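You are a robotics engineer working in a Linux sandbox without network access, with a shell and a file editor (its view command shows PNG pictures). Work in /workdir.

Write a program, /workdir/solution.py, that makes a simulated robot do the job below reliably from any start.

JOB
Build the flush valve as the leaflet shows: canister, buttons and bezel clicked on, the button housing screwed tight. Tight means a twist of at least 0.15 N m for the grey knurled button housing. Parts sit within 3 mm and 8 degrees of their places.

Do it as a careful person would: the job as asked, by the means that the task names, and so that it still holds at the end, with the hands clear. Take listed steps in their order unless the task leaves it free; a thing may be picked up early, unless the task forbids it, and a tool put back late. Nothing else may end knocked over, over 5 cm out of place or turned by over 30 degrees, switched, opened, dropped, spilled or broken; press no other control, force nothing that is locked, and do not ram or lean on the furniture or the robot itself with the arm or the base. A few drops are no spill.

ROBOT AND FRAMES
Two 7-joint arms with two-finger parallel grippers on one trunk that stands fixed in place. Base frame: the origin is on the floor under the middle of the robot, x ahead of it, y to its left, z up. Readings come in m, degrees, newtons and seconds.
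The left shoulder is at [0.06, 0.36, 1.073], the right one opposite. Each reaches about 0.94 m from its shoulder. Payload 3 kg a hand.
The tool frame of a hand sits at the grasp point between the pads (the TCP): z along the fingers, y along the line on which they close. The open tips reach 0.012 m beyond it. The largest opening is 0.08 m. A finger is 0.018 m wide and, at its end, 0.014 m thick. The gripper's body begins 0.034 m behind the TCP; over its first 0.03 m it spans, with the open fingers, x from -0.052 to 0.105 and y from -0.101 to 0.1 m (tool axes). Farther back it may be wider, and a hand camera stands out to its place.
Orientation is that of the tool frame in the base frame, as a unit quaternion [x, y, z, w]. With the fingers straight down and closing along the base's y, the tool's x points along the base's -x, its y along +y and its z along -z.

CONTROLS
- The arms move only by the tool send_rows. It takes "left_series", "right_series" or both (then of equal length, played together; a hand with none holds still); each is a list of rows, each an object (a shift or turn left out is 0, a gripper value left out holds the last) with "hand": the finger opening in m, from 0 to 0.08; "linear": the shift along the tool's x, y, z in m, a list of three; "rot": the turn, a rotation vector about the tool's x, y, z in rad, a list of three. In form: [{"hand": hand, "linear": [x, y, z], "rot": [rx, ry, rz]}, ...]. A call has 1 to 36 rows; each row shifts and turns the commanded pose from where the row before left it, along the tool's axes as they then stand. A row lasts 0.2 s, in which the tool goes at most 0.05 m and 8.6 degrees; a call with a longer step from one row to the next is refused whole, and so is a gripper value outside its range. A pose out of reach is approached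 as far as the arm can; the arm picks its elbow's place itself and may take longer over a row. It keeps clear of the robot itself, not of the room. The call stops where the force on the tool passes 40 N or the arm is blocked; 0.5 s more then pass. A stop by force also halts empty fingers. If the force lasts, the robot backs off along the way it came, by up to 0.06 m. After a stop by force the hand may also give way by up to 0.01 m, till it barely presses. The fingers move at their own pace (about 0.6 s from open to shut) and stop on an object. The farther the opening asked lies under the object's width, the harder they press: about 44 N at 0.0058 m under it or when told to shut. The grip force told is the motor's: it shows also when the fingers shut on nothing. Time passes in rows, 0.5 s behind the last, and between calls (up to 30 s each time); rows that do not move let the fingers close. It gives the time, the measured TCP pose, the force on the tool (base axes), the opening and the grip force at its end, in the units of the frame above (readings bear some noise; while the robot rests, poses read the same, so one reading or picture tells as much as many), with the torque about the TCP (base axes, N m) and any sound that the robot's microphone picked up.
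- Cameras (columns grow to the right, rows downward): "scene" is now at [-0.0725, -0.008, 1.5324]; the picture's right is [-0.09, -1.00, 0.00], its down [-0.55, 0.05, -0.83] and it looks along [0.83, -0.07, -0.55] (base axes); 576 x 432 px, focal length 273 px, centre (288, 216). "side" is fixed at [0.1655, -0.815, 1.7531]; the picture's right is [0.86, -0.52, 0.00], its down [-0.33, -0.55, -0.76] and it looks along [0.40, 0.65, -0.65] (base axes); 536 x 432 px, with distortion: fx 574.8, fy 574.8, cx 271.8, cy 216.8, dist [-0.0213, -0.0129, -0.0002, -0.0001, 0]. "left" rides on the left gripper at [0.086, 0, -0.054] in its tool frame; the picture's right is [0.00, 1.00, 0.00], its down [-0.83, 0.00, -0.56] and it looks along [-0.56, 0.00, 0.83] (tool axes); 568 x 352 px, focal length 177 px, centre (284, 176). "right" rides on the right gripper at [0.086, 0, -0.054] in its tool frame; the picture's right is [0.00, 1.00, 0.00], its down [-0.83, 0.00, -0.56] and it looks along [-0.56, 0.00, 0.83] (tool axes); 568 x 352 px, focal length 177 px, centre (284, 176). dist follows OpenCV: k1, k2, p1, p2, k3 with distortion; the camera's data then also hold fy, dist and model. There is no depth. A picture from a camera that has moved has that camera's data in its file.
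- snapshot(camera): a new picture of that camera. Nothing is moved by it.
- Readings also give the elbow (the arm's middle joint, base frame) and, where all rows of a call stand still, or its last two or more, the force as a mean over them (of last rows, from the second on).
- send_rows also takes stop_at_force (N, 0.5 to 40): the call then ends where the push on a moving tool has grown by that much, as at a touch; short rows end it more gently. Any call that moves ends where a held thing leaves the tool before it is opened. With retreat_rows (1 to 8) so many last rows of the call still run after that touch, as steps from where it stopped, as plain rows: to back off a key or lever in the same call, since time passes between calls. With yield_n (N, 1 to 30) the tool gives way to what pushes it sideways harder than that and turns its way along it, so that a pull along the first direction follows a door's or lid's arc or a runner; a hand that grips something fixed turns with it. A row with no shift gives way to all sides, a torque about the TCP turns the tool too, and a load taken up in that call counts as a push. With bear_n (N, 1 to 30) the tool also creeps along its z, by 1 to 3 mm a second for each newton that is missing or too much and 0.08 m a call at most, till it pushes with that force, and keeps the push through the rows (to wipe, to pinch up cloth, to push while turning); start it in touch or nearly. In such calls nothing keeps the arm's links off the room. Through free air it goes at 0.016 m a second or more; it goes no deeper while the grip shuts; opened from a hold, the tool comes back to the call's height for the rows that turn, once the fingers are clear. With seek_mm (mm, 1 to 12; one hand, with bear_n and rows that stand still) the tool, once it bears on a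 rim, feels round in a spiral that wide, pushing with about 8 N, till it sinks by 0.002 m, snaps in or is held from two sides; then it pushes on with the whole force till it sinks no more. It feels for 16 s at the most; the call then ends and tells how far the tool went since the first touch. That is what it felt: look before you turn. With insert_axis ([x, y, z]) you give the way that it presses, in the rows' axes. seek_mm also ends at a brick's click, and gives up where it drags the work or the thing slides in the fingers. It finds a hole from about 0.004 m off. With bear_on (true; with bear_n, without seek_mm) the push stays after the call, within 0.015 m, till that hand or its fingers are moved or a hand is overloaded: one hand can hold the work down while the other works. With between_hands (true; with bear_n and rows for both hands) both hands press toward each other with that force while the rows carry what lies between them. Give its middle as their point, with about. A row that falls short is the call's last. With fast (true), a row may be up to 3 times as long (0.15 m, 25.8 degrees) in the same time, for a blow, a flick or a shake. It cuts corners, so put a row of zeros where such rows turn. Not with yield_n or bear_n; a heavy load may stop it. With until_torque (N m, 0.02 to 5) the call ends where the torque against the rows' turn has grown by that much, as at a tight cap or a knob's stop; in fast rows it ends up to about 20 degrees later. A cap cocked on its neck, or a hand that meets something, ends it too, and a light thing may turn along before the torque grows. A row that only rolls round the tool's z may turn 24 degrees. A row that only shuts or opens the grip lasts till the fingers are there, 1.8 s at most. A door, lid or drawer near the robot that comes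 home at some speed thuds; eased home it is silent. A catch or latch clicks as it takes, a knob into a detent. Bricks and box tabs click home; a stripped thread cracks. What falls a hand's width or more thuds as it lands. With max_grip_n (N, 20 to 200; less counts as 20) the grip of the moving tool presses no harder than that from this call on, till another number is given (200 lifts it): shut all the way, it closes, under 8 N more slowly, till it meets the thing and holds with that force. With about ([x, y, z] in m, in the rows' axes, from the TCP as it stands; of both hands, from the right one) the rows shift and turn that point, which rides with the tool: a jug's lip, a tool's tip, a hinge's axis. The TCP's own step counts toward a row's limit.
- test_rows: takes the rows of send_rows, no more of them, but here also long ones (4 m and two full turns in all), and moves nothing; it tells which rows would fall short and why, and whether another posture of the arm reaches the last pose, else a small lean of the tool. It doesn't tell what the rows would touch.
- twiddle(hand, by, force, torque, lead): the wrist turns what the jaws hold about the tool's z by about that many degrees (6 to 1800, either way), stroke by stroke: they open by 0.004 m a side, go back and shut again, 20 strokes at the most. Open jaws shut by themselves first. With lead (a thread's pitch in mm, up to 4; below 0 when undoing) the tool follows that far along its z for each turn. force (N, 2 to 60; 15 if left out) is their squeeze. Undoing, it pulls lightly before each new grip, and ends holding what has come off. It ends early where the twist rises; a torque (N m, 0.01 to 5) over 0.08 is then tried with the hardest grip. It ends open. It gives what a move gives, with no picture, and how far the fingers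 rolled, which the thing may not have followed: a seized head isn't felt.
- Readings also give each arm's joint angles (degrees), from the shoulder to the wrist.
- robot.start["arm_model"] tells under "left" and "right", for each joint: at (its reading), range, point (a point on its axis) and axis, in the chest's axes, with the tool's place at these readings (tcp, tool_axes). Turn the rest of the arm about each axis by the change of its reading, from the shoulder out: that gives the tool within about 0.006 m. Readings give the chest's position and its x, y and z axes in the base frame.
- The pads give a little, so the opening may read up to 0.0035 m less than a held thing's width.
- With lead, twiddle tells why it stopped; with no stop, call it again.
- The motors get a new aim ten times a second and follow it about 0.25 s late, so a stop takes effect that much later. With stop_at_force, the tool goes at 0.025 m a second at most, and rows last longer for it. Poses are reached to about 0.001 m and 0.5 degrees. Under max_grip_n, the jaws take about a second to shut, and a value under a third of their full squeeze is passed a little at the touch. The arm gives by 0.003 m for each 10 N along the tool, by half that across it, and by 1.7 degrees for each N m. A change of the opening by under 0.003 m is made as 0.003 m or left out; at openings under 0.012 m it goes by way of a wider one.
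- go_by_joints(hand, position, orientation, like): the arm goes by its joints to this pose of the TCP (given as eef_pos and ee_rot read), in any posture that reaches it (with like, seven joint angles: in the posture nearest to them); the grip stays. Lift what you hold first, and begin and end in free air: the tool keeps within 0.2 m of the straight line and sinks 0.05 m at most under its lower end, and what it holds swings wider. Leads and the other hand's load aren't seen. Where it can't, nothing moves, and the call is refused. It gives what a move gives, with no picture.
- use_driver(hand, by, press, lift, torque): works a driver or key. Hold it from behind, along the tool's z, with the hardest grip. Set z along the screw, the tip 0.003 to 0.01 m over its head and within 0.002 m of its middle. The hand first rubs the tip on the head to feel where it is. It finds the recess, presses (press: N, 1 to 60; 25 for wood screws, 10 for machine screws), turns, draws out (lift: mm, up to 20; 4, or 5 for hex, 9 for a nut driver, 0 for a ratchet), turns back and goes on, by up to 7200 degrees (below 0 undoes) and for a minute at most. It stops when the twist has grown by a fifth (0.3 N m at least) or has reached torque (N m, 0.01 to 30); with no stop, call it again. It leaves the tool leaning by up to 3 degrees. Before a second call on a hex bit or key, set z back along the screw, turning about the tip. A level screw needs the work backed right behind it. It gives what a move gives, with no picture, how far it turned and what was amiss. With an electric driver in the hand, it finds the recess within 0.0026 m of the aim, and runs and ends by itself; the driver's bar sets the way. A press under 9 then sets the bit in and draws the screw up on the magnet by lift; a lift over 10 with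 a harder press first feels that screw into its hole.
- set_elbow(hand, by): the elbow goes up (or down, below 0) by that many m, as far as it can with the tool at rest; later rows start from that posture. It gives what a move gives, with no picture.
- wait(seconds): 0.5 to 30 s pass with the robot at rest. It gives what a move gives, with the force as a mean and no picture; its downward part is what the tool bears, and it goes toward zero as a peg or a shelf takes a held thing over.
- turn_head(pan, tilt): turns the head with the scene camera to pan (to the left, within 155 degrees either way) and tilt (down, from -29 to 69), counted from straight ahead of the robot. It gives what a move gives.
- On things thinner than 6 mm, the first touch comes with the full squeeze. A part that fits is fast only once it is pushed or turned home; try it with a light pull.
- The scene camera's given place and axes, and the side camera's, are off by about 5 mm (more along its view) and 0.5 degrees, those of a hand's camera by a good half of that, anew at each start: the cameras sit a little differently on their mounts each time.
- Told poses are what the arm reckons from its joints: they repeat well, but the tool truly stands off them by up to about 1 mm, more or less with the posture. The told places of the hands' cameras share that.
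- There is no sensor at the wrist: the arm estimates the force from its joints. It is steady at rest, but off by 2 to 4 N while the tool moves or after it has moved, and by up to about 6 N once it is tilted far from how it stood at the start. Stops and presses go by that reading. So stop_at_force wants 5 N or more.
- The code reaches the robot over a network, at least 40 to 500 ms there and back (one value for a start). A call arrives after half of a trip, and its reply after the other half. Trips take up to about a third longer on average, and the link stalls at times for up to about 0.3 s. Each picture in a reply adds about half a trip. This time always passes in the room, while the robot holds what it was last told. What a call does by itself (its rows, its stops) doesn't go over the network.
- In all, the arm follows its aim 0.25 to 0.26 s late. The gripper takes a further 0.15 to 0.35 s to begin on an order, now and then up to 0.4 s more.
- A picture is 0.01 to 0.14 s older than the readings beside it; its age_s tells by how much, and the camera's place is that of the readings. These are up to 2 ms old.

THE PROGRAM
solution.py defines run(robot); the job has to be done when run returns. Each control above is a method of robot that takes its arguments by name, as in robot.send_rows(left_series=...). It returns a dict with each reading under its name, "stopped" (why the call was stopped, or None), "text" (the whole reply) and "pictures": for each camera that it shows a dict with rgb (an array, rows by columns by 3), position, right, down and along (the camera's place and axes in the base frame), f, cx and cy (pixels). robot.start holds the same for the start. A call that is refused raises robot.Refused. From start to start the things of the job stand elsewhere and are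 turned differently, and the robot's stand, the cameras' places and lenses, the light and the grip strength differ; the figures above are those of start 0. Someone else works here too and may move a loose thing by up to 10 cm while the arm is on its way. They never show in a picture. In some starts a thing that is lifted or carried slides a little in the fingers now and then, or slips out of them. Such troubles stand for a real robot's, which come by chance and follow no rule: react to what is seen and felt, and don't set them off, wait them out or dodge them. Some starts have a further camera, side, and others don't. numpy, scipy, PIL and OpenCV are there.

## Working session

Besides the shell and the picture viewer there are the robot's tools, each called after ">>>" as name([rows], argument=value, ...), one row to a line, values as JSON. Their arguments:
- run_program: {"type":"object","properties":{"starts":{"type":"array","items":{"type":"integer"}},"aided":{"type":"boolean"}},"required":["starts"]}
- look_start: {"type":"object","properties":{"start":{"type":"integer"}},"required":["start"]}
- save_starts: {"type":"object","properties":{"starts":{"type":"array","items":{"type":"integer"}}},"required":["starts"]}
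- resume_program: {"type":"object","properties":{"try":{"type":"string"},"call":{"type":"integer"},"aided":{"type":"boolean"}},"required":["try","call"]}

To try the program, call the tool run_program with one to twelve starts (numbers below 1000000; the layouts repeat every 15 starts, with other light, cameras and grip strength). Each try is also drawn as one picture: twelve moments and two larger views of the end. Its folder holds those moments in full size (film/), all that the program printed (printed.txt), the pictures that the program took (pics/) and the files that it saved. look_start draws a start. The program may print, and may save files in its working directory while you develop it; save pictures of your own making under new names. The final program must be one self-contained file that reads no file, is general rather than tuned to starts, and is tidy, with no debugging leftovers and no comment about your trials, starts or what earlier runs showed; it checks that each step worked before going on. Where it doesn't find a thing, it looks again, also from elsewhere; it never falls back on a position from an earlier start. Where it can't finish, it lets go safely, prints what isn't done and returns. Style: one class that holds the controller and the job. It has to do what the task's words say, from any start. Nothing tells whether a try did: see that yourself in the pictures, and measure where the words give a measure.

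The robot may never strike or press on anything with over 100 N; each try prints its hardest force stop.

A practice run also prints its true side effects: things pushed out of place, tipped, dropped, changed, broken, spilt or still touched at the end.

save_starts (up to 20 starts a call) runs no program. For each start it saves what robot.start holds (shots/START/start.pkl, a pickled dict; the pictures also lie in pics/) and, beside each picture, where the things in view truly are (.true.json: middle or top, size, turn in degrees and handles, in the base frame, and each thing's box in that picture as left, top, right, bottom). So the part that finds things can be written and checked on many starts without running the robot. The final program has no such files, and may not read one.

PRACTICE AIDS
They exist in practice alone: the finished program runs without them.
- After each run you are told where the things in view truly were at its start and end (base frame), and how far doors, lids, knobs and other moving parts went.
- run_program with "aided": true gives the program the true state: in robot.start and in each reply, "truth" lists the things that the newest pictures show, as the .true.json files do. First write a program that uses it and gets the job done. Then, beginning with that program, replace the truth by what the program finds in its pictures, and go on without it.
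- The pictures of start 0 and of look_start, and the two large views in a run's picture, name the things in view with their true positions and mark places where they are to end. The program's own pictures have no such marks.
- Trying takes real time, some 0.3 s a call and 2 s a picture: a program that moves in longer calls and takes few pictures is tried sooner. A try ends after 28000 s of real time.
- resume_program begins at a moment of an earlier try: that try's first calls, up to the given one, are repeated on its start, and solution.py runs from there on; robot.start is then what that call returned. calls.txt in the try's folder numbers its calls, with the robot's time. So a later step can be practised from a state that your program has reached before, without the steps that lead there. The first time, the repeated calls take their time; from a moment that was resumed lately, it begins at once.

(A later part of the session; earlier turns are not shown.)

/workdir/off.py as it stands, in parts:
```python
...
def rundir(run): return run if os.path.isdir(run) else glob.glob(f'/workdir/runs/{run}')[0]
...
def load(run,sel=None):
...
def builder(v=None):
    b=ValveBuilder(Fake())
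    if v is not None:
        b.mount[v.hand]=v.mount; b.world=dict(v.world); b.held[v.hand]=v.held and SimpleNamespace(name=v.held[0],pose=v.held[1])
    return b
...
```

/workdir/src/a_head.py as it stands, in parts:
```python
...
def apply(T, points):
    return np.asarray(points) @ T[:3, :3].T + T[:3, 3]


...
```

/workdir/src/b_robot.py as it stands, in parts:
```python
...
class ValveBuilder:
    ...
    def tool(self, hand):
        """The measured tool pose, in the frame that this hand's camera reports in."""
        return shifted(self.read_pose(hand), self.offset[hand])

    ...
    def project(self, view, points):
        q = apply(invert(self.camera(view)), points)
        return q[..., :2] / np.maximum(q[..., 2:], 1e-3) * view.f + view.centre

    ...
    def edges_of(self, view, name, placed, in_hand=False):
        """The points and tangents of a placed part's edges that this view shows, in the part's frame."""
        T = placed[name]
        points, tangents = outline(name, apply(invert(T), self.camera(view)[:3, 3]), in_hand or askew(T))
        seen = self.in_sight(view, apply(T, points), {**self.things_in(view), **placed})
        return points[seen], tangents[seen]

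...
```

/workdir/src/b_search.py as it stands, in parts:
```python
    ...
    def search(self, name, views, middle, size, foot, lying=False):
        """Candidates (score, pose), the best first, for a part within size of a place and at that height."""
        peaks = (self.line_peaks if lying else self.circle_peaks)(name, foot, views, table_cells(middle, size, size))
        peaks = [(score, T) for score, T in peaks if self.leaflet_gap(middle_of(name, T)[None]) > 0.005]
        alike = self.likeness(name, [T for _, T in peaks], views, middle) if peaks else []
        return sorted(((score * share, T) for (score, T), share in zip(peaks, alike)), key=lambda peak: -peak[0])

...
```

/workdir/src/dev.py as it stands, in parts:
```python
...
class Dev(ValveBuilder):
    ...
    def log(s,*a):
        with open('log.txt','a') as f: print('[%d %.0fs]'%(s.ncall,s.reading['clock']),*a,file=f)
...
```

```bash
cd /workdir && cat src/dev.py src/x4.py exp.sh last.sh sm.py; cat src/x8.py
```

```text
# ---------------------------------------------------------------- development harness
import sys, pickle, time, zlib, base64, traceback
np.set_printoptions(precision=2, suppress=True, linewidth=170)
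NAMES={'valve seat':'seat','red seal washer':'washer','black piston tube':'tube','yellow float':'float','steel weight ring':'ring','white overflow pipe':'pipe','orange pipe brace':'brace','blue push rod':'blue rod','green push rod':'green rod','blue valve canister':'canister','grey knurled button housing':'housing','large flush button':'large button','small flush button':'small button','chrome button bezel':'bezel','valve parts board':'board'}
def true_poses(truth):
    out={}
    for t in truth or []:
        if t['name'] in NAMES:
            n=NAMES[t['name']]; R=yawed(t['yaw']); p=np.array([*t['centre'][:2],t['foot_top_z'][0]])
            if n=='seat': p-=R@[0.015,0,0]
            if t.get('tilt',0)>20: p=np.array(t['centre']); R=R@turn([0,np.radians(t['tilt']),0])
            out[n]=pose(p,R)
    return out
def ps(T): return '%s yaw %.1f tilt %.1f'%(np.round(T[:3,3]*1000,1),heading_along(T) if toppled(T) else yaw_of(T),tilt_of(T))
class Dev(ValveBuilder):
    def __init__(s,robot):
        s.topple={}; s.ncall=0; s.trace=[]; s.tiles=[]; s.truth={}; s.views=[]
        super().__init__(robot); s.truth.update(true_poses(robot.start.get('truth')))
    def log(s,*a):
        with open('log.txt','a') as f: print('[%d %.0fs]'%(s.ncall,s.reading['clock']),*a,file=f)
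    def state_of(self, hand, goal):
        T = self.tool(hand) @ self.held[hand].pose
        return (T[:3, 3] - goal[:3, 3]) * 1000, '%.2f' % tilt_of(T), self.reading[hand + '_contact_force'], self.opening(hand) * 1000
    def mishap(s,hand,name):
        """practice only: has the fingers open during the next carry"""
        if name in s.topple: s.drop_at=s.topple.pop(name)
    def call(s,control,**kw):
        key=next((k for k in kw if k.endswith('_series')),None)
        if key and getattr(s,'drop_at',None) is not None:
            hand=key[:-7]; rows=kw[key]; k=int(s.drop_at*len(rows)); s.drop_at=None; held=s.held[hand]
            rows=[dict(r) for r in rows[:k+4]]; rows[max(k-1,0)]['hand']=min(held.width+.02,.08); s.held[hand]=None
            super().call(control,**{key:rows}); s.aim[hand]=s.read_pose(hand); s.world[held.name]=s.tool(hand)@held.pose
            raise s.missing(held.name,'the %s was let fall'%held.name)
        return super().call(control,**kw)
    def note(s,control,kw,rep):
        s.ncall+=1
        new=true_poses(rep.get('truth')); busy=[h.name for h in s.held.values() if h]+s.built
        for n,T in new.items():
            if n in s.truth and n not in busy and np.linalg.norm((T-s.truth[n])[:3,3])>.004: s.log('note moved',n,(T-s.truth[n])[:3,3]*1000,'yaw %.0f'%wrap(yaw_of(T)-yaw_of(s.truth[n])))
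        s.truth.update(new)
        s.trace.append((s.ncall,control,{k:(v if 'series' not in k else len(v)) for k,v in kw.items()},rep['text'],rep.get('truth')))
        known=('stops so far','left_mean force','right_mean force','stopped','text','clock','truth','pictures','taken','chest position','chest axes','head pan, tilt')
        extra={k:v for k,v in rep.items() if k not in known and not any(k.endswith(e) for e in('_eef_pos','_ee_rot','_contact_force','_moment','_gripper_width','_grasp_force','_joint angles','_elbow',"z of"))}
        extra={k:v for k,v in extra.items() if not k.startswith('stopped')}
        if extra or rep['stopped']: s.log('  >>',(rep['stopped'] or '')[:70],extra or '')
    def snap(s,hand):
        v=super().snap(hand); v.n=s.ncall
        s.views.append(dict(n=v.n,hand=hand,tool=v.tool,f=v.f,opening=s.opening(hand),centre=v.centre,mount=s.mount[hand].copy(),world=dict(s.world),held=None if not s.held[hand] else (s.held[hand].name,s.held[hand].pose.copy()),truth=dict(s.truth)))
        return v
    def fit(s,things,views,spread,*a,**kw):
        out=super().fit(things,views,spread,*a,**kw)
        if kw.get('in_hand') and not np.allclose(list(things.values())[0],s.held[views[0].hand].pose) or sys._getframe(2).f_code.co_name=='refit' or sys._getframe(1).f_code.co_name=='refit' and len(a[0])>4: return out
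        s.trace.append((s.ncall,'fit',dict(things=things,views=[v.n for v in views],spread=spread,a=a,kw=kw,out=out,world=dict(s.world),mount=dict(s.mount),held={h:x and (x.name,x.pose.copy()) for h,x in s.held.items()}),'',None))
        n=list(things)[0]; A,B=things[n],out[0][n]
        s.log('    fit',list(things),'H' if kw.get('in_hand') else '',len(views),'d',(B-A)[:3,3]*1000,'r',np.degrees(Rotation.from_matrix(B[:3,:3]@A[:3,:3].T).as_rotvec()),'share %.2f'%out[1])
        return out
    def take_stock(s,base):
        ok=super().take_stock(base)
        s.log('leaflet',ps(s.leaflet)); s.log('err',*['%s %.1f'%(n[:4],1000*np.linalg.norm((T-s.truth[n])[:3,3])) for n,T in s.world.items() if n in s.truth])
        s.checkpoint('survey'); return ok
    def state(s): return {k:getattr(s,k) for k in('aim','offset','mount','held','world','leaflet','built','truth','clicks','undone','ncall','lost','home','turned','topple')}
    def checkpoint(s,tag):
        pickle.dump(s.state(),open('state_%d.pkl'%s.ncall,'wb')); s.log('== checkpoint',tag)
    def restore(s,blob):
        S=[pickle.loads(base64.b64decode(x)) for x in blob]
        S=min(S,key=lambda S:sum(difference(S['aim'][h],s.read_pose(h)) for h in HANDS))
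        for k,v in S.items(): setattr(s,k,v)
        if 'snaps' in S: s.clicks=sum(STEPS[n].click>0 for n in s.built); s.undone=s.clicks-S['snaps']+S['pops']
    def dump(s):
        pickle.dump(dict(trace=s.trace,views=s.views),open('trace.pkl','wb'))
    def report(s,C,found):
        out=[]
        for n in STEPS:
            c=sorted(C[n],key=lambda o:-o[0])
            if not c: continue
            if n not in found: out.append(n[:4]+' MISSING %.0f'%(100*c[0][0])); continue
            sc=[x for x,T in c if T is found[n]][0]; riv=[x for x,T in c if np.linalg.norm((T-found[n])[:2,3])>.012 and apart(n,T,found)]
            err=np.linalg.norm((found[n]-s.truth[n])[:3,3])*1000 if n in s.truth else -1
            out.append('%s %.0f/%.0f'%(n[:4],100*sc,100*(riv or [0])[0])+(' ERR%.0f'%err if err>6 else ''))
        s.log('found',*out)
    def tr(s,*names):
        s.log('truth',*['%s %s;'%(n,ps(s.truth[n])) for n in names if n in s.truth])
    def yaws(s,tag):
        t=s.truth
        if all(n in t for n in('seat','canister','brace','housing')):
            S,C,B,H=(yaw_of(t[n]) for n in('seat','canister','brace','housing')); s.log('note yaws',tag,'| true S %.0f H-C %.0f B-S %.0f'%(S,wrap(H-C),wrap(B-S,180)))
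        else: s.log('note yaws',tag)
TOPPLE=['tube','tube','canister','pipe','green rod','blue rod','small button','large button','float','bezel','housing']; NTOP=0
def run(robot):
    b=Dev(robot)
    try:
        if 'BLOB' in globals() and robot.start['clock']>5:
            b.restore(BLOB)
            if b.lost: b.free_hands()
            if b.built[-1]=='housing' and b.holding(): b.persist(b.screw,'housing'); b.persist(b.press_home,'housing')
            b.topple.update(globals().get('MORE',{}))
            for name in list(STEPS)[len(b.built):]:
                b.persist(b.put_on,name)
                if name=='housing': b.checkpoint('screw'); b.persist(b.screw,name)
                if name=='housing' or STEPS[name].click: b.persist(b.press_home,name)
                b.checkpoint(name)
            b.withdraw()
        else:
            rng=np.random.default_rng(int(robot.start['pictures']['scene']['rgb'].sum()))
            b.topple={str(n):rng.uniform(0,.7) for n in rng.permutation(TOPPLE)[:NTOP]}; b.log('topple',b.topple)
            b.build()
        print('done',b.reading['clock'],b.clicks,b.undone)
    except Exception:
        b.log(traceback.format_exc()); print(traceback.format_exc()[-100:])
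    b.dump()
#!/bin/bash
# exp.sh xfile state.pkl  < experiment text
cd /workdir; t=$(cat); ./mk.sh "$@"; { echo; echo "EXP='''"; echo "$t"; echo "'''"; } >> solution.py; python -m py_compile solution.py
#!/bin/bash
date; grep -v "settle\|click\|stopped in row.*muc *$\|stopped in row.*mu *$" $(ls -d /workdir/runs/* | tail -1)/log.txt | cut -c1-${1:-200}
"""short summary of a run's log"""
import sys,re,glob
for d in sorted(glob.glob('runs/'+sys.argv[1]+'*')):
    print('##',d); out=''
    for l in open(d+'/log.txt'):
        l=l.rstrip(); m=re.match(r'\[(\d+) (\d+)s\] +(.*)',l)
        if not m:
            if 'Trouble:' in l or 'Error' in l: out+='\n !!'+l[-120:]
            continue
        n,t,r=m.groups()
        if r.startswith('====='): out+='\n%s/%ss %s'%(n,t,r[6:].replace('pitch ','p').replace('rolls ','').replace('drop ','d'))
        elif r.startswith('entry'): out+=' '+('X' if 'True' in r else 'o')
        elif r.startswith('down'): out+=' v%s'%re.search(r'([-\d.]+) *\]',r).group(1)
        elif r.startswith('click'): out+=' click%s'%r.split()[1]
        elif r.startswith('grip'): out+=' g%.1f'%float(r.split()[1])
        elif r.startswith('turned'): out+=' '+r[:12]
        elif r.startswith('held'): out+=' H'+r.split()[1][1:]+(' '+r[10:] if float(r.split()[-1])>2.5 or max(abs(float(x)) for x in re.search(r'\[(.*)\]',r).group(1).split())>2 else '')
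        elif r.startswith('candidate'): out=out[:-4]
        elif r.startswith('fit'): out+=' '+('h' if ' H ' in r else '')+r[-3:]
        elif r.startswith('note'): out+=' <'+r[5:].replace('; the commanded pose is now the measured one','')+'>'
        elif 'heard' in r: out+=' '+re.search(r"'heard': '(.*?)'",r).group(1).upper()
    print(out[1:])
PRE='''b.press(hand,18); show('press')'''
def run(robot):
    b=Dev(robot); hand='right'
    try:
        b.restore(BLOB); b.clicks,b.undone=3,0
        b.aim={h:b.read_pose(h) for h in HANDS}
        b.truth.update(true_poses(robot.start.get('truth')))
        b.world.pop('bezel',None)
        b.held[hand]=SimpleNamespace(name='bezel',pose=invert(b.tool(hand))@b.truth['bezel'],width=b.opening(hand)+.001)
        def show(tag,h=None):
            h=h or hand
            b.log(tag,b.read_pose(h)[:3,3]*1000,b.reading[h+'_contact_force'],b.reading[h+'_moment'],'%d-%d'%(b.clicks,b.undone),'|',*['%s %s %.0f'%(n[:3],np.round(b.truth[n][:3,3]*1000),yaw_of(b.truth[n])) for n in('seat','canister','brace','bezel')])
        def bear(f,n=8,rows=None,h=None,**kw):
            h=h or hand
            b.call('send_rows',**{h+'_series':rows or [{}]*n},bear_n=f,**kw)
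            b.aim[h]=shifted(b.read_pose(h),-UP*b.push(h)*.55*MM); show('bear %g'%f,h)
        net=lambda:b.clicks-b.undone
        show('start'); exec(PRE); G0=b.tool(hand)
        def at(z,d=(0,0)):
            return pose([b.truth['canister'][0,3]+d[0],b.truth['canister'][1,3]+d[1],z],G0[:3,:3])
        def opened(z=.96,w=.066):
            b.held[hand]=None; b.set_fingers(hand,w); b.go(hand,at(z),step=.01,rest=2)
        def regrip():
            b.set_fingers(hand,.066); b.go(hand,at(.96),rest=2); b.settle(hand,at(.92),np.zeros(3)); b.set_fingers(hand,0); show('gripped')
        def poke(f,w=0,step=.002,d=(0,0),slant=.1):
            b.go(hand,at(.96),opening=w,rest=4); b.settle(hand,at(.952,d),np.zeros(3))
            b.move(hand,at(.935,d),step=.002,stop_at_force=6); show('touch')
            inward = yawed(bearing(hand, b.aimed(hand)[:3, 3])) @ [-slant, 0, -1]
            b.move(hand, shifted(b.aimed(hand), inward * 0.028), step=step, stop_at_force=f); show('poke %g'%f)
            b.go(hand,at(.96),step=.01,rest=2); show('up')
        def lift(dz,n=1):
            for k in range(n): b.move(hand,shifted(b.aimed(hand),UP*dz),step=.003,rest=3); show('lift')
        def down():
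            b.move(hand,shifted(b.aimed(hand),-UP*.04),step=.002,stop_at_force=6); show('down')
        exec(EXP,{**globals(),**locals()})
        print('done',b.reading['clock'],b.clicks,b.undone)
    except Exception:
        b.log(traceback.format_exc()); print(traceback.format_exc()[-100:])
    b.dump()
```

```bash
cd /workdir && ls runs/048*; grep -v "settle\|    fit" runs/048*/log.txt | head -70 | cut -c1-230; cat /tmp/t8.py; cat /tmp/p2.py
```

```text
calls.txt
film
film.png
log.txt
pics
printed.txt
solution.py
state_240.pkl
state_260.pkl
state_280.pkl
state_301.pkl
state_321.pkl
state_344.pkl
state_364.pkl
state_398.pkl
state_420.pkl
state_520.pkl
state_547.pkl
state_572.pkl
state_596.pkl
state_619.pkl
state_645.pkl
trace.pkl
[229 440s]    leads 0 0.79 [858.  282.2 740. ] yaw 88.9 tilt 0.0; 0.34 [880.2 271.3 740. ] yaw 38.4 tilt 0.0; 0.33 [881.  292.7 740. ] yaw 140.6 tilt 0.0;
[229 440s] truth brace [859. 282. 740.] yaw -91.0 tilt 0.0;
[229 440s] note found brace [858.  282.2 740. ] yaw 88.9 tilt 0.0
[229 440s] ===== brace left pitch 15 15 rolls 1 -1 drop 0 to table
[240 459s] note moved brace [6. 0. 0.] yaw 6
[240 459s] grip 5.8 44.2 [-2.2, 2.3, -2.2]
[240 459s] note the fingers did not shut on the brace
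[240 459s] == checkpoint trouble
[250 477s]    leads 0 0.79 [863.6 281.9 740. ] yaw 95.1 tilt 0.0; 0.33 [886.2 296.3 740. ] yaw 150.2 tilt 0.0; 0.33 [888.5 271.7 740. ] yaw 39.9 tilt 0.0;
[250 477s] truth brace [865. 282. 740.] yaw -85.0 tilt 0.0;
[250 477s] note found brace [863.6 281.9 740. ] yaw 95.1 tilt 0.0
[250 477s] ===== brace left pitch 15 15 rolls 7 -1 drop 0 to table
[260 493s] note moved brace [5. 0. 0.] yaw 6
[260 493s] grip 5.8 44.6 [-0.3, 1.8, -1.6]
[260 493s] note the fingers did not shut on the brace
[260 493s] == checkpoint trouble
[270 512s]    leads 0 0.79 [869. 282. 740.] yaw 100.8 tilt 0.0; 0.34 [893.  275.9 740. ] yaw 50.3 tilt 0.0; 0.33 [888.9 296.2 740. ] yaw 150.7 tilt 0.0;
[270 512s] truth brace [870. 282. 740.] yaw -79.0 tilt 0.0;
[270 512s] note found brace [869. 282. 740.] yaw 100.8 tilt 0.0
[270 512s] ===== brace left pitch 15 15 rolls 13 -1 drop 0 to table
[280 528s] note moved brace [7. 1. 0.] yaw 7
[280 528s] grip 5.8 44.5 [-0.2, 1.7, -1.9]
[280 528s] note the fingers did not shut on the brace
[280 528s] == checkpoint trouble
[290 546s]    leads 0 0.80 [875.6 283.  740. ] yaw 107.7 tilt 0.0; 0.35 [894.2 301.  740. ] yaw 160.7 tilt 0.0; 0.34 [902.7 277.9 740. ] yaw 50.7 tilt 0.0;
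[290 546s] truth brace [877. 283. 740.] yaw -72.0 tilt 0.0;
[290 546s] note found brace [875.6 283.  740. ] yaw 107.7 tilt 0.0
[290 546s] ===== brace left pitch 15 15 rolls 20 -1 drop 0 to table
[301 564s] note moved brace [7. 2. 0.] yaw 7
[301 564s] grip 5.6 43.9 [-0.7, 0.4, -4.2]
[301 564s] note the fingers did not shut on the brace
[301 564s] == checkpoint trouble
[311 582s]    leads 0 0.79 [882.9 284.8 740. ] yaw 115.5 tilt 0.0; 0.36 [898.8 305.  740. ] yaw 168.1 tilt 0.0; 0.32 [914.6 280.4 740. ] yaw 48.4 tilt 0.0;
[311 582s] truth brace [884. 285. 740.] yaw -65.0 tilt 0.0;
[311 582s] note found brace [882.9 284.8 740. ] yaw 115.5 tilt 0.0
[311 582s] ===== brace left pitch 20 20 rolls 28 -1 drop 0 to table
[321 599s] note moved brace [8. 4. 0.] yaw 12
[321 599s] grip 5.7 44.3 [-0.8, 1.4, -1.7]
[321 599s] note the fingers did not shut on the brace
[321 599s] == checkpoint trouble
[331 618s]    leads 0 0.78 [891.2 289.6 740. ] yaw 127.5 tilt 0.0; 0.34 [902.6 312.7 740. ] yaw 0.2 tilt 0.0; 0.11 [917.2 294.  740. ] yaw 79.9 tilt 0.0;
[331 618s] truth brace [892. 290. 740.] yaw -52.0 tilt 0.0;
[331 618s] note found brace [891.2 289.6 740. ] yaw 127.5 tilt 0.0
[331 618s] ===== brace left pitch 10 10 rolls 40 -1 drop 0 to table
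[344 640s] note moved brace [5. 2. 0.] yaw 5
[344 640s] grip 5.6 43.7 [-0.4, 1.5, -1.1]
[344 640s] note the fingers did not shut on the brace
[344 640s] == checkpoint trouble
[354 659s]    leads 0 0.77 [895.4 292.4 740. ] yaw 132.8 tilt 0.0; 0.35 [904.7 313.3 740. ] yaw -0.6 tilt 0.0; 0.29 [921.  299.5 740. ] yaw 78.1 tilt 0.0;
[354 659s] truth brace [897. 292. 740.] yaw -47.0 tilt 0.0;
[354 659s] note found brace [895.4 292.4 740. ] yaw 132.8 tilt 0.0
[354 659s] ===== brace left pitch 20 20 rolls 45 -1 drop 0 to table
[364 676s] note moved brace [6. 7. 0.] yaw 10
[364 676s] grip 5.7 44.2 [0.0, 0.7, -1.4]
[364 676s] note the fingers did not shut on the brace
[364 676s] == checkpoint trouble
[374 695s]    leads 0 0.76 [902.5 299.8 740. ] yaw 145.0 tilt 0.0; 0.38 [907.5 320.5 740. ] yaw 8.0 tilt 0.0; 0.22 [955.2 282.7 740. ] yaw -1.0 tilt 0.0;
[374 695s] truth brace [904. 300. 740.] yaw -35.0 tilt 0.0;
[374 695s] note found brace [902.5 299.8 740. ] yaw 145.0 tilt 0.0
[374 695s] ===== brace left pitch 25 25 rolls -31 -81 drop 0 
[384 710s] grip 43.9 43.4 [0.4, 3.7, -1.0]
[391 722s] held 0.72 [ 0.05  0.09 -0.01] swing 0.1
[394 731s] entry False [ 0.07  0.34 19.6 ] 0.03 [-1.6, 5.3, -0.1] 43.9
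[395 733s] down  [ 0.36  0.13 -0.4 ] 0.06 [-2.3, 5.0, 2.2] 43.9
[396 735s] note moved brace [ 0.  0. -7.] yaw 0
[398 736s] truth brace [736.  -6. 854.] yaw -109.0 tilt 0.0;
[398 736s] == checkpoint brace
[398 736s] ===== housing left pitch 0 0 rolls 40 49 drop 0 
[409 755s] grip 47.300000000000004 43.6 [-0.8, 2.7, -2.6]
[416 764s] held 0.91 [-0.41  0.07 -0.72] swing 0.1
import pickle,re,sys
D=pickle.load(open('runs/'+sys.argv[1]+'/trace.pkl','rb'))
for n,c,kw,t,tr in D['trace']:
    if int(sys.argv[2])<=n<=int(sys.argv[3]) and c!='fit':
        h='left' if 'left_series' in kw or kw.get('camera')=='left' else 'right'
        g=lambda k:(re.search(h+k+r': (.*)',t) or [0,''])[1].replace(' ','')
        print(n,c[:4],[float(v) if not isinstance(v,str) else v for v in kw.values()],g('_eef_pos'),g('_contact_force'),g('_gripper_width'),(re.search('heard: (.*)',t) or [0,''])[1],' '.join('%s %s,%s,%s y%g t%g;'%(x['name'].split()[0][:3]+x['name'].split()[-1][:3],*['%.0f'%(1000*v) for v in (*x['centre'][:2],x['foot_top_z'][0])],x['yaw'],x['tilt']) for x in tr or [] if any(k in x['name'] for k in sys.argv[4:])))
exec(open('/workdir/off.py').read())
def setup(name):
    b=builder(); b.world={'seat':pose([.70,0,.74],yawed(-126))}; b.built=['seat']
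    for n in list(STEPS)[1:list(STEPS).index(name)]: b.world[n]=b.goal(n); b.built.append(n)
    return b
name=sys.argv[1]; b=setup(name); t=time.time()
for y in (.15,.28,.42,-.15):
    for yaw in ((0,30,60,90,120,150) if name=='brace' else (0,)):
        o=''
        for x in (.45,.55,.8,.84,.88,.92,.96,1.0):
            b.world[name]=pose([x,y,.74],yawed(yaw))
            try:
                p=b.plan(name,[b.on_valve(name)]+b.on_table(name)); o+=' %s%s%2.0f/%2.0f'%(p.hand[0],'V' if p.final else 'T',p.width*1000,180-tilt_of(p.pick))
            except Trouble: o+='  ------'
        print(name,y,yaw,o,'%.0fs'%(time.time()-t),flush=True)
```

```bash
cd /workdir && python /tmp/t8.py 048_start171 229 250 brace; sed -n 228,245p runs/048*/calls.txt | cut -c1-200; ls runs/048*/pics | head -20; grep -n "^\[23[0-9]\|^\[240" runs/048*/log.txt | cut -c1-200
```

```text
229 snap ['left']     orabra 859,282,740 y-91 t0;
230 send [27.0] [0.8588,0.2848,0.7885] [-1.4,1.4,-1.6] 0.0206  orabra 859,282,740 y-91 t0;
231 snap ['left']     orabra 859,282,740 y-91 t0;
232 send [5.0] [0.8605,0.3747,0.788] [-1.0,3.2,-1.8] 0.0206  orabra 859,282,740 y-91 t0;
233 snap ['left']     orabra 859,282,740 y-91 t0;
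234 send [4.0] [0.8602,0.3288,0.7774] [-1.2,2.4,-3.8] 0.0206  orabra 859,282,740 y-91 t0;
235 snap ['left']     orabra 859,282,740 y-91 t0;
236 send [1.0] [0.8595,0.3307,0.7706] [-0.6,3.5,-2.1] 0.0206  orabra 859,282,740 y-91 t0;
237 send [2.0, 12.0] [0.8604,0.3298,0.7601] [-2.1,2.0,-2.2] 0.0206  orabra 859,282,740 y-91 t0;
238 send [3.0] [0.8606,0.3301,0.7574] [-1.6,2.3,-3.3] 0.0206  orabra 859,282,740 y-91 t0;
239 send [6.0] [0.8598,0.3297,0.7567] [-2.2,2.4,-2.2] 0.0206  orabra 859,282,740 y-91 t0;
240 send [3.0] [0.8598,0.3297,0.7567] [-2.2,2.3,-2.2] 0.0058  orabra 865,282,740 y-85 t0;
241 send [3.0] [0.8598,0.3297,0.7567] [-2.3,2.3,-2.2] 0.0178  orabra 865,282,740 y-85 t0;
242 send [5.0] [0.8598,0.329,0.9155] [-0.2,2.0,-1.4] 0.0178  orabra 865,282,740 y-85 t0;
243 send [5.0] [0.7967,0.2827,0.9302] [-0.4,2.6,-2.8] 0.0796  orabra 865,282,740 y-85 t0;
244 snap ['left']     orabra 865,282,740 y-85 t0;
245 send [14.0] [0.7972,0.2825,0.9306] [0.2,2.2,-0.4] 0.0796  orabra 865,282,740 y-85 t0;
246 snap ['left']     orabra 865,282,740 y-85 t0;
247 send [25.0] [0.7971,0.2828,0.93] [-1.6,2.7,-2.6] 0.0796  orabra 865,282,740 y-85 t0;
248 snap ['left']     orabra 865,282,740 y-85 t0;
249 send [14.0] [0.7971,0.2829,0.93] [-2.4,1.5,-2.8] 0.0796  orabra 865,282,740 y-85 t0;
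250 snap ['left']     orabra 865,282,740 y-85 t0;
228 439.8 s send_rows
229 440.0 s snapshot
230 447.3 s send_rows
231 447.4 s snapshot
232 449.9 s send_rows
233 450.1 s snapshot
234 451.6 s send_rows
235 451.7 s snapshot
236 453.5 s send_rows
237 454.5 s send_rows
238 455.8 s send_rows
239 457.6 s send_rows
240 459.2 s send_rows
241 460.9 s send_rows
242 462.5 s send_rows
243 464.1 s send_rows
244 464.3 s snapshot
245 467.8 s send_rows
256_left.json
256_left.png
259_left.json
259_left.png
261_left.json
261_left.png
264_left.json
264_left.png
266_left.json
266_left.png
268_left.json
268_left.png
270_left.json
270_left.png
272_left.json
272_left.png
282_left.json
282_left.png
284_left.json
284_left.png
8:[235 452s]     fit ['brace']  3 d [ 0.25 -0.04 -0.36] r [ 0.   -0.    0.04] share 0.98
9:[235 452s]     fit ['brace']  3 d [ 0.23 -0.7  -0.42] r [ 0.   -0.   -0.66] share 0.66
10:[238 456s]    settle [0.52 0.3  0.74]
11:[239 458s]    settle [-0.28 -0.1   0.04]
12:[240 459s] note moved brace [6. 0. 0.] yaw 6
13:[240 459s] grip 5.8 44.2 [-2.2, 2.3, -2.2]
14:[240 459s] note the fingers did not shut on the brace
15:[240 459s] == checkpoint trouble
```

```bash
cd /workdir && cat > /tmp/s1.py <<'EOF'
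import glob,re,collections
out=collections.defaultdict(list)
for d in sorted(glob.glob('runs/0[234]*')):
    try: L=open(d+'/log.txt').read().splitlines()
    except: continue
    name=None
    for i,l in enumerate(L):
        m=re.search(r'===== (.*?) (left|right) pitch (\d+)',l)
        if m: name=m.group(1); pitch=m.group(3)
        m=re.search(r'\[(\d+) .*held ([\d.]+) \[(.*)\] swing ([\d.]+)',l)
        if m and name:
            ent=[('X' if 'True' in x else 'o') for x in L[i+1:i+40] if ' entry ' in x][:1]
            out[name].append((float(m.group(4)),d[5:],m.group(1),m.group(2),m.group(3),pitch,ent))
for n,v in out.items():
    print(n,len(v),'swung',sum(x[0]>2.5 for x in v))
    for x in v:
        if x[0]>2.5: print('   ',x)
EOF
python /tmp/s1.py; cat /tmp/h2.py
```

```text
washer 12 swung 0
tube 12 swung 0
float 12 swung 0
ring 12 swung 0
canister 12 swung 0
pipe 12 swung 0
brace 12 swung 0
housing 11 swung 0
green rod 11 swung 4
    (4.7, '033_start164', '367', '0.76', '-2.39 -0.2  -0.17', '0', ['X'])
    (4.4, '033_start168', '344', '0.86', '-2.17 -0.29  0.55', '15', ['X'])
    (4.2, '033_start173', '377', '0.77', '-2.   -0.16  1.07', '15', ['X'])
    (4.1, '033_start174', '350', '0.75', ' 1.53  0.16 -1.6 ', '30', ['X'])
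blue rod 11 swung 6
    (3.9, '033_start160', '411', '0.70', '-2.3  -0.1  -0.78', '0', ['o'])
    (4.6, '033_start164', '394', '0.72', '-2.5  -0.65 -0.37', '0', ['X'])
    (4.2, '033_start167', '383', '0.84', '-2.37  0.31 -0.31', '15', ['X'])
    (4.0, '033_start168', '375', '0.85', '-2.02 -0.27  0.56', '15', ['X'])
    (3.7, '033_start169', '363', '0.88', '-1.94  0.04  0.58', '10', ['X'])
    (4.5, '033_start170', '433', '0.82', '-2.46 -0.24  0.02', '10', ['o'])
small button 12 swung 2
    (2.8, '033_start160', '436', '0.63', '-0.62  0.08 -1.49', '0', ['o'])
    (7.5, '033_start164', '420', '0.62', ' 2.29 -0.06 -1.12', '5', ['X'])
large button 10 swung 0
bezel 10 swung 0
exec(open('/workdir/off.py').read())
def table(run,call):
    d=rundir(run); D=pickle.load(open(d+'/trace.pkl','rb'))
    kw=[kw for n,c,kw,_,_ in D['trace'] if c=='fit' and n==call and kw['kw'].get('in_hand')][0]
    V,_=load(d,lambda i,n:n in kw['views']); views=[V[k] for k in kw['views']]; v=views[-1]
    b=builder(v); b.mount=kw['mount']; b.world=kw['world']; name,P=kw['held'][v.hand]; b.held[v.hand]=SimpleNamespace(name=name,pose=P)
    down=-v.tool[2,:3]; out={}
    for swing in range(-12,13,4):
        row=[]
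        for slide in np.arange(-3,9.1,1.5):
            g=pose(down*slide*MM,turn([0,np.radians(swing),0]))@P
            f,s=b.fit({name:g},views,(0.6,1,0.8,0.5,1.5 if swing else .7,.7),(4,3,2,1.5),in_hand=True); row.append(s); out[swing,slide]=f[name],s
        print(swing,np.array(row))
    print('true',(invert(v.tool)@v.truth[name]-P)[:3,3]*1000)
    k=max(out,key=lambda k:out[k][1])
    return [tile(b,v,[(name,v.tool@out[q][0])],300,label='%s %.2f'%(q,out[q][1])) for q in ((0,0.),k) for v in views]
if __name__=='__main__': sheet(sum([table(a.split(':')[0],int(a.split(':')[1])) for a in sys.argv[1:]],[]),cols=4)
```

```bash
cd /workdir && python sm.py 033 | grep "rod\|##" | cut -c1-260; for a in "033_start164 367 370" "033_start168 344 347" "033_start167 383 386"; do python /tmp/t8.py $a rod | cut -c1-220; done
```

```text
## runs/033_start158
## runs/033_start160
367/704s green rod right p5 5 0 -1 d2 .94 g9.1 .80 h.52 H.98 o v1.83 .83
394/761s blue rod right p0 0 0 37 d1 .95 g11.9 .82 h.27 H.70 [-2.3  -0.1  -0.78] swing 3.9 o v1.09 .95
## runs/033_start164
348/666s green rod right p0 0 0 -2 d1 .70 g9.0 .66 h.38 H.76 [-2.39 -0.2  -0.17] swing 4.7 X o v1.39 .59
377/718s blue rod right p0 0 0 -12 d1 .83 g11.9 .65 h.54 H.72 [-2.5  -0.65 -0.37] swing 4.6 X o v1.2 .68
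## runs/033_start167
340/636s green rod right p10 10 0 -3 d2 .90 g8.8 .80 h.56 H.88 o v2.65 .61
366/680s blue rod right p15 15 0 -14 d8 .89 g12.1 .77 h.67 H.84 [-2.37  0.31 -0.31] swing 4.2 X o v8.21 <moved blue rod [ 0.  0. -8.] yaw 1> .89 .35
## runs/033_start168
325/679s green rod right p15 15 0 -2 d3 .83 g9.0 .66 h.70 H.86 [-2.17 -0.29  0.55] swing 4.4 X o v3.08 .68
356/738s blue rod right p15 15 0 -15 d8 .92 g11.7 .67 h.64 H.85 [-2.02 -0.27  0.56] swing 4.0 X o v7.97 <moved blue rod [ 1.  1. -8.] yaw 7> .92 .48
## runs/033_start169
320/612s green rod right p10 10 0 4 d2 .77 g8.8 .61 h.54 H.92 o v1.85 .81
345/655s blue rod right p10 10 0 -7 d2 .93 g11.9 .70 h.57 H.88 [-1.94  0.04  0.58] swing 3.7 X X X X X X X X X X o v2.26 .92
## runs/033_start170
372/741s green rod right p5 5 0 0 d2 .80 .78 g8.8 .80 h.40 H.91 o v1.73 .81
396/785s blue rod right p10 10 0 -2 d2 .89 .90 g11.9 THUD <the blue rod slipped out of the fingers> .71 .53 .41 .35 .86 .38 .36 .62 .61 .66 .66 .28 .25 <found blue rod [ 824.8 -159.6  748. ] yaw -0.3 tilt 0.0>
416/820s blue rod right p10 10 10 -2 d2 .92 g11.9 .76 h.56 H.82 [-2.46 -0.24  0.02] swing 4.5 o v1.58 .97
## runs/033_start171
## runs/033_start172
375/759s green rod right p5 5 0 -3 d2 .88 g9.1 .81 h.97 H.97 o v1.4 .86
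400/806s blue rod right p5 5 0 -15 d2 .94 g12.2 .80 h.74 H.96 o v2.1 .00
## runs/033_start173
358/682s green rod right p15 15 0 -3 d3 .84 g8.9 .78 h.73 H.77 [-2.   -0.16  1.07] swing 4.2 X o v2.35 .74
389/739s blue rod right p15 15 0 -15 d3 .85 g11.6 .73 h.83 H.83 o v2.1 .92
## runs/033_start174
329/592s green rod right p30 30 0 5 d4 .68 .75 g8.5 .74 h.61 H.75 [ 1.53  0.16 -1.6 ] swing 4.1 X X X X X X X o v3.85 <moved green rod [-1. -1. -4.] yaw -3> .69
382/682s blue rod right p20 20 0 1 d3 .85 g11.9 .70 h.50 H.87 o v3.6 .68
## runs/033_start175
380/744s green rod right p5 5 0 -3 d2 .85 g8.7 .72 h.46 H.83 o v2.19 .86
408/799s blue rod right p5 5 0 -43 d2 .89 g11.6 .73 h.66 H.85 o v1.51 .97
367 snap ['right']     blurod 813,-251,748 y-75 t0; grerod 714,-34,923 y-52 t0;
368 send [4.0] [0.7114,-0.0319,0.9433] [-1.6,1.1,1.7] 0.009  blurod 813,-251,748 y-75 t0; grerod 711,-33,913 y-52 t5;
369 send [7.0] [0.712,-0.0316,0.9436] [-1.0,1.2,0.9] 0.009  blurod 813,-251,748 y-75 t0; grerod 711,-33,914 y-52 t5;
370 send [9.0, 8.0] [0.7119,-0.0312,0.9403] [-0.9,1.1,0.1] 0.009  blurod 813,-251,748 y-75 t0; grerod 712,-33,910 y-52 t5;
344 snap ['right']     blurod 859,-246,748 y-93 t0; grerod 720,-8,923 y-68 t1;
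345 send [4.0] [0.7189,-0.0069,0.9435] [1.1,-0.7,1.1] 0.009  blurod 859,-246,748 y-93 t0; grerod 719,-8,914 y-68 t5;
346 send [6.0] [0.7191,-0.0065,0.9434] [-1.1,-1.6,1.4] 0.009  blurod 859,-246,748 y-93 t0; grerod 719,-7,913 y-68 t5;
347 send [9.0, 8.0] [0.7194,-0.0061,0.9404] [-0.3,-2.1,2.0] 0.009  blurod 859,-246,748 y-93 t0; grerod 719,-7,910 y-68 t5;
383 snap ['right']     blurod 705,27,924 y-52 t1; grerod 708,3,895 y-64 t0;
384 send [5.0] [0.7063,0.0251,0.9432] [-1.8,-1.3,0.7] 0.0121  blurod 705,25,914 y-52 t5; grerod 708,3,895 y-64 t0;
385 send [6.0] [0.7064,0.0252,0.9431] [-2.2,0.6,-0.3] 0.0121  blurod 705,25,914 y-52 t5; grerod 708,3,895 y-64 t0;
386 send [6.0] [0.7056,0.0263,0.9429] [-1.9,-0.3,0.0] 0.0121  blurod 704,26,914 y-52 t5; grerod 708,3,895 y-64 t0;
```

```bash
cd /workdir && python /tmp/h2.py 033_start164:367 033_start164:394 033_start169:363 2>&1 | cut -c1-160
```

```text
-12 [0.05 0.1  0.31 0.27 0.69 0.66 0.33 0.31 0.35]
-8 [0.05 0.27 0.78 0.58 0.55 0.35 0.28 0.28 0.24]
-4 [0.17 0.61 0.86 0.25 0.23 0.36 0.2  0.17 0.28]
0 [0.67 0.72 0.38 0.25 0.27 0.19 0.26 0.21 0.18]
4 [0.71 0.23 0.34 0.2  0.15 0.19 0.26 0.17 0.17]
8 [0.23 0.39 0.2  0.19 0.25 0.13 0.2  0.18 0.17]
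12 [0.23 0.34 0.18 0.19 0.19 0.16 0.16 0.12 0.14]
true [-1.47 -1.6   0.42]
-12 [0.16 0.29 0.31 0.47 0.61 0.52 0.63 0.52 0.5 ]
-8 [0.26 0.39 0.82 0.64 0.35 0.38 0.48 0.37 0.42]
-4 [0.42 0.77 0.82 0.31 0.38 0.34 0.48 0.36 0.28]
0 [0.7  0.66 0.54 0.23 0.18 0.26 0.24 0.26 0.21]
4 [0.43 0.42 0.31 0.16 0.17 0.26 0.15 0.26 0.18]
8 [0.22 0.43 0.26 0.29 0.11 0.26 0.22 0.16 0.21]
12 [0.13 0.35 0.22 0.25 0.2  0.26 0.29 0.21 0.16]
true [-0.75 -2.31  0.1 ]
-12 [0.12 0.5  0.13 0.29 0.44 0.43 0.47 0.44 0.32]
-8 [0.19 0.41 0.54 0.54 0.59 0.47 0.52 0.35 0.39]
-4 [0.36 0.62 0.98 0.96 0.45 0.5  0.45 0.34 0.32]
0 [0.39 0.82 0.57 0.61 0.44 0.39 0.42 0.32 0.32]
4 [0.74 0.74 0.76 0.67 0.44 0.36 0.39 0.28 0.33]
8 [0.82 0.56 0.5  0.47 0.32 0.38 0.29 0.28 0.33]
12 [0.54 0.46 0.53 0.34 0.31 0.29 0.23 0.25 0.33]
true [0.41 0.2  0.45]
```

View /tmp/a.png

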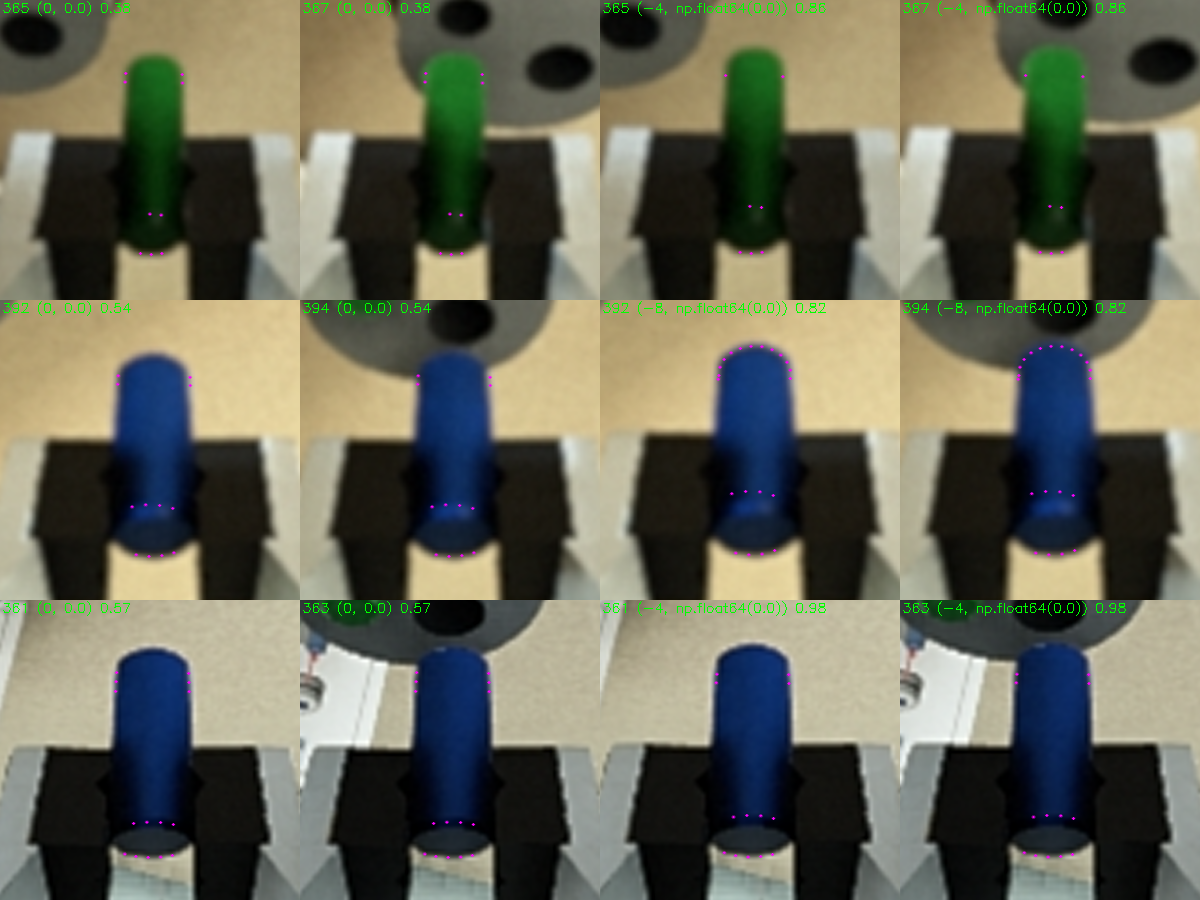

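```bash
cd /workdir && cat off.py | head -60; cat > /tmp/h3.py <<'EOF'
exec(open('/workdir/off.py').read())
def crop(run,call):
    d=rundir(run); D=pickle.load(open(d+'/trace.pkl','rb'))
    kw=[kw for n,c,kw,_,_ in D['trace'] if c=='fit' and n==call and kw['kw'].get('in_hand')][0]
    V,_=load(d,lambda i,n:n in kw['views']); v=V[kw['views'][-1]]
    b=builder(v); b.mount=kw['mount']; b.world=kw['world']; name,P=kw['held'][v.hand]; b.held[v.hand]=SimpleNamespace(name=name,pose=P)
    T=v.tool@P; e=b.edges_of(v,name,{name:T},True); px=b.project(v,apply(T,e[0]))
    c=px.mean(0); S=8; h=37
    x0,y0=int(c[0]-h),int(c[1]-h)
    im=np.clip(v.image[y0:y0+2*h,x0:x0+2*h]/255,0,1)**.55*255
    im=cv2.resize(np.uint8(im),None,fx=S,fy=S,interpolation=cv2.INTER_CUBIC)
    for p in px: cv2.circle(im,(int((p[0]-x0+.5)*S),int((p[1]-y0+.5)*S)),2,(255,0,255),-1)
    print(P[:3,3]*1000)
    return im
ims=[crop(a.split(':')[0],int(a.split(':')[1])) for a in sys.argv[1:]]
cv2.imwrite('/tmp/a.png',np.vstack([np.hstack(ims[i:i+2]) for i in range(0,len(ims),2)])[...,::-1])
EOF
python /tmp/h3.py 033_start164:367 033_start164:394 033_start169:363 033_start168:344
```

```text
"""offline helpers"""
import pickle,glob,re,sys,time,json,os
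from PIL import Image
def source(extra=()):
    return ''.join(open(f).read() for f in sorted(glob.glob('/workdir/src/[a-c]_*.py')))+open('/workdir/src/dev.py').read()
exec(compile(source(),'all','exec'))
class Fake:
    def __init__(s): s.start=pickle.load(open('/workdir/shots/0/start.pkl','rb'))
def rundir(run): return run if os.path.isdir(run) else glob.glob(f'/workdir/runs/{run}')[0]
def _B(v):
    b=ValveBuilder(Fake()); b.mount[v.hand]=v.mount; return b
def load(run,sel=None):
    d=rundir(run); D=pickle.load(open(d+'/trace.pkl','rb'))
    files=sorted(f for f in glob.glob(d+'/pics/*.png') if not os.path.basename(f).startswith('000'))
    files.sort(key=lambda f:int(os.path.basename(f).split('_')[0]))
    files=[f for f in files if 'left' in f or 'right' in f][-len(D['views']):]
    V={}
    for v,f in zip(D['views'],files):
        if sel is not None and not sel(len(V),v['n']): continue
        v=SimpleNamespace(**v); v.file=f; v.rgb=np.asarray(Image.open(f).convert('RGB')); v.image=cv2.GaussianBlur(v.rgb.astype(np.float32),(0,0),.6); v.strength=edge_strength(v.image); v.depth=_B(v).gripper_depth(v,v.opening); V[v.n]=v
    return V,D['trace']
def builder(v=None):
    b=ValveBuilder(Fake())
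    if v is not None:
        b.mount[v.hand]=v.mount; b.world=dict(v.world); b.held[v.hand]=v.held and SimpleNamespace(name=v.held[0],pose=v.held[1])
    return b
def tile(b,v,things,S=320,label='',pad=24):
    uv=[b.project(v,apply(T,b.edges_of(v,n,dict(things))[0])) for n,T in things]
    allp=np.vstack([b.project(v,apply(T,hull_points(n))) for n,T in things]); allp=np.clip(allp,0,[568,352])
    mid=(allp.max(0)+allp.min(0))/2; z=S/((allp.max(0)-allp.min(0)).max()+pad)
    A=np.array([[z,0,S/2-z*mid[0]],[0,z,S/2-z*mid[1]]]); im=cv2.warpAffine(v.rgb,A,(S,S),flags=cv2.INTER_CUBIC)
    for k,U in enumerate(uv):
        for u in U: cv2.circle(im,tuple(np.round((u*z+A[:,2])*8).astype(int)),7,[(255,0,255),(0,255,255),(0,255,0)][k%3],-1,cv2.LINE_AA,3)
    cv2.putText(im,'%s %s'%(v.n,label),(2,12),0,.45,(0,255,0)); return im
def sheet(tiles,out='/tmp/a.png',cols=5):
    tiles=list(tiles)
    while len(tiles)%cols: tiles.append(tiles[0]*0)
    Image.fromarray(np.vstack([np.hstack(tiles[i:i+cols]) for i in range(0,len(tiles),cols)])).save(out)
def mstr(M): return '%s %s'%((M[:3,3]-CAMERA_PLACE)*1000,np.degrees(Rotation.from_matrix(M[:3,:3]@CAMERA_AXES.T).as_rotvec()))
def fits(run,sel,cols=5,S=300,out='/tmp/a.png'):
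    """tiles of the logged fits for which sel(call,kw) holds"""
    V,tr=load(run); tiles=[]
    for n,c,kw,_,_ in tr:
        if c=='fit' and sel(n,kw):
            for k in kw['views']:
                v=V[k]; b=builder(v); b.mount=kw['mount']; b.world=kw['world']; h=kw['held'][v.hand]; b.held[v.hand]=h and SimpleNamespace(name=h[0],pose=h[1])
                th=[(nm,v.tool@T if kw['kw'].get('in_hand') else T) for nm,T in kw['out'][0].items()]
                tiles.append(tile(b,v,th,S,label=list(kw['things'])[-1]+' %.2f'%kw['out'][1]))
    sheet(tiles,out,cols)
def crops(run,ns,box=(164,60,404,300),z=1.5,cols=4,out='/tmp/a.png'):
    V,tr=load(run); tiles=[]
    for n in ns:
        im=cv2.resize(V[n].rgb[box[1]:box[3],box[0]:box[2]],None,fx=z,fy=z,interpolation=cv2.INTER_CUBIC); cv2.putText(im,str(n),(2,12),0,.45,(0,255,0)); tiles.append(im)
    sheet(tiles,out,cols)
[ 0.15  0.   29.04]
[ 0.1  -0.03 29.29]
[ 5.26 -0.06 28.67]
[ 7.57  0.05 28.09]
```

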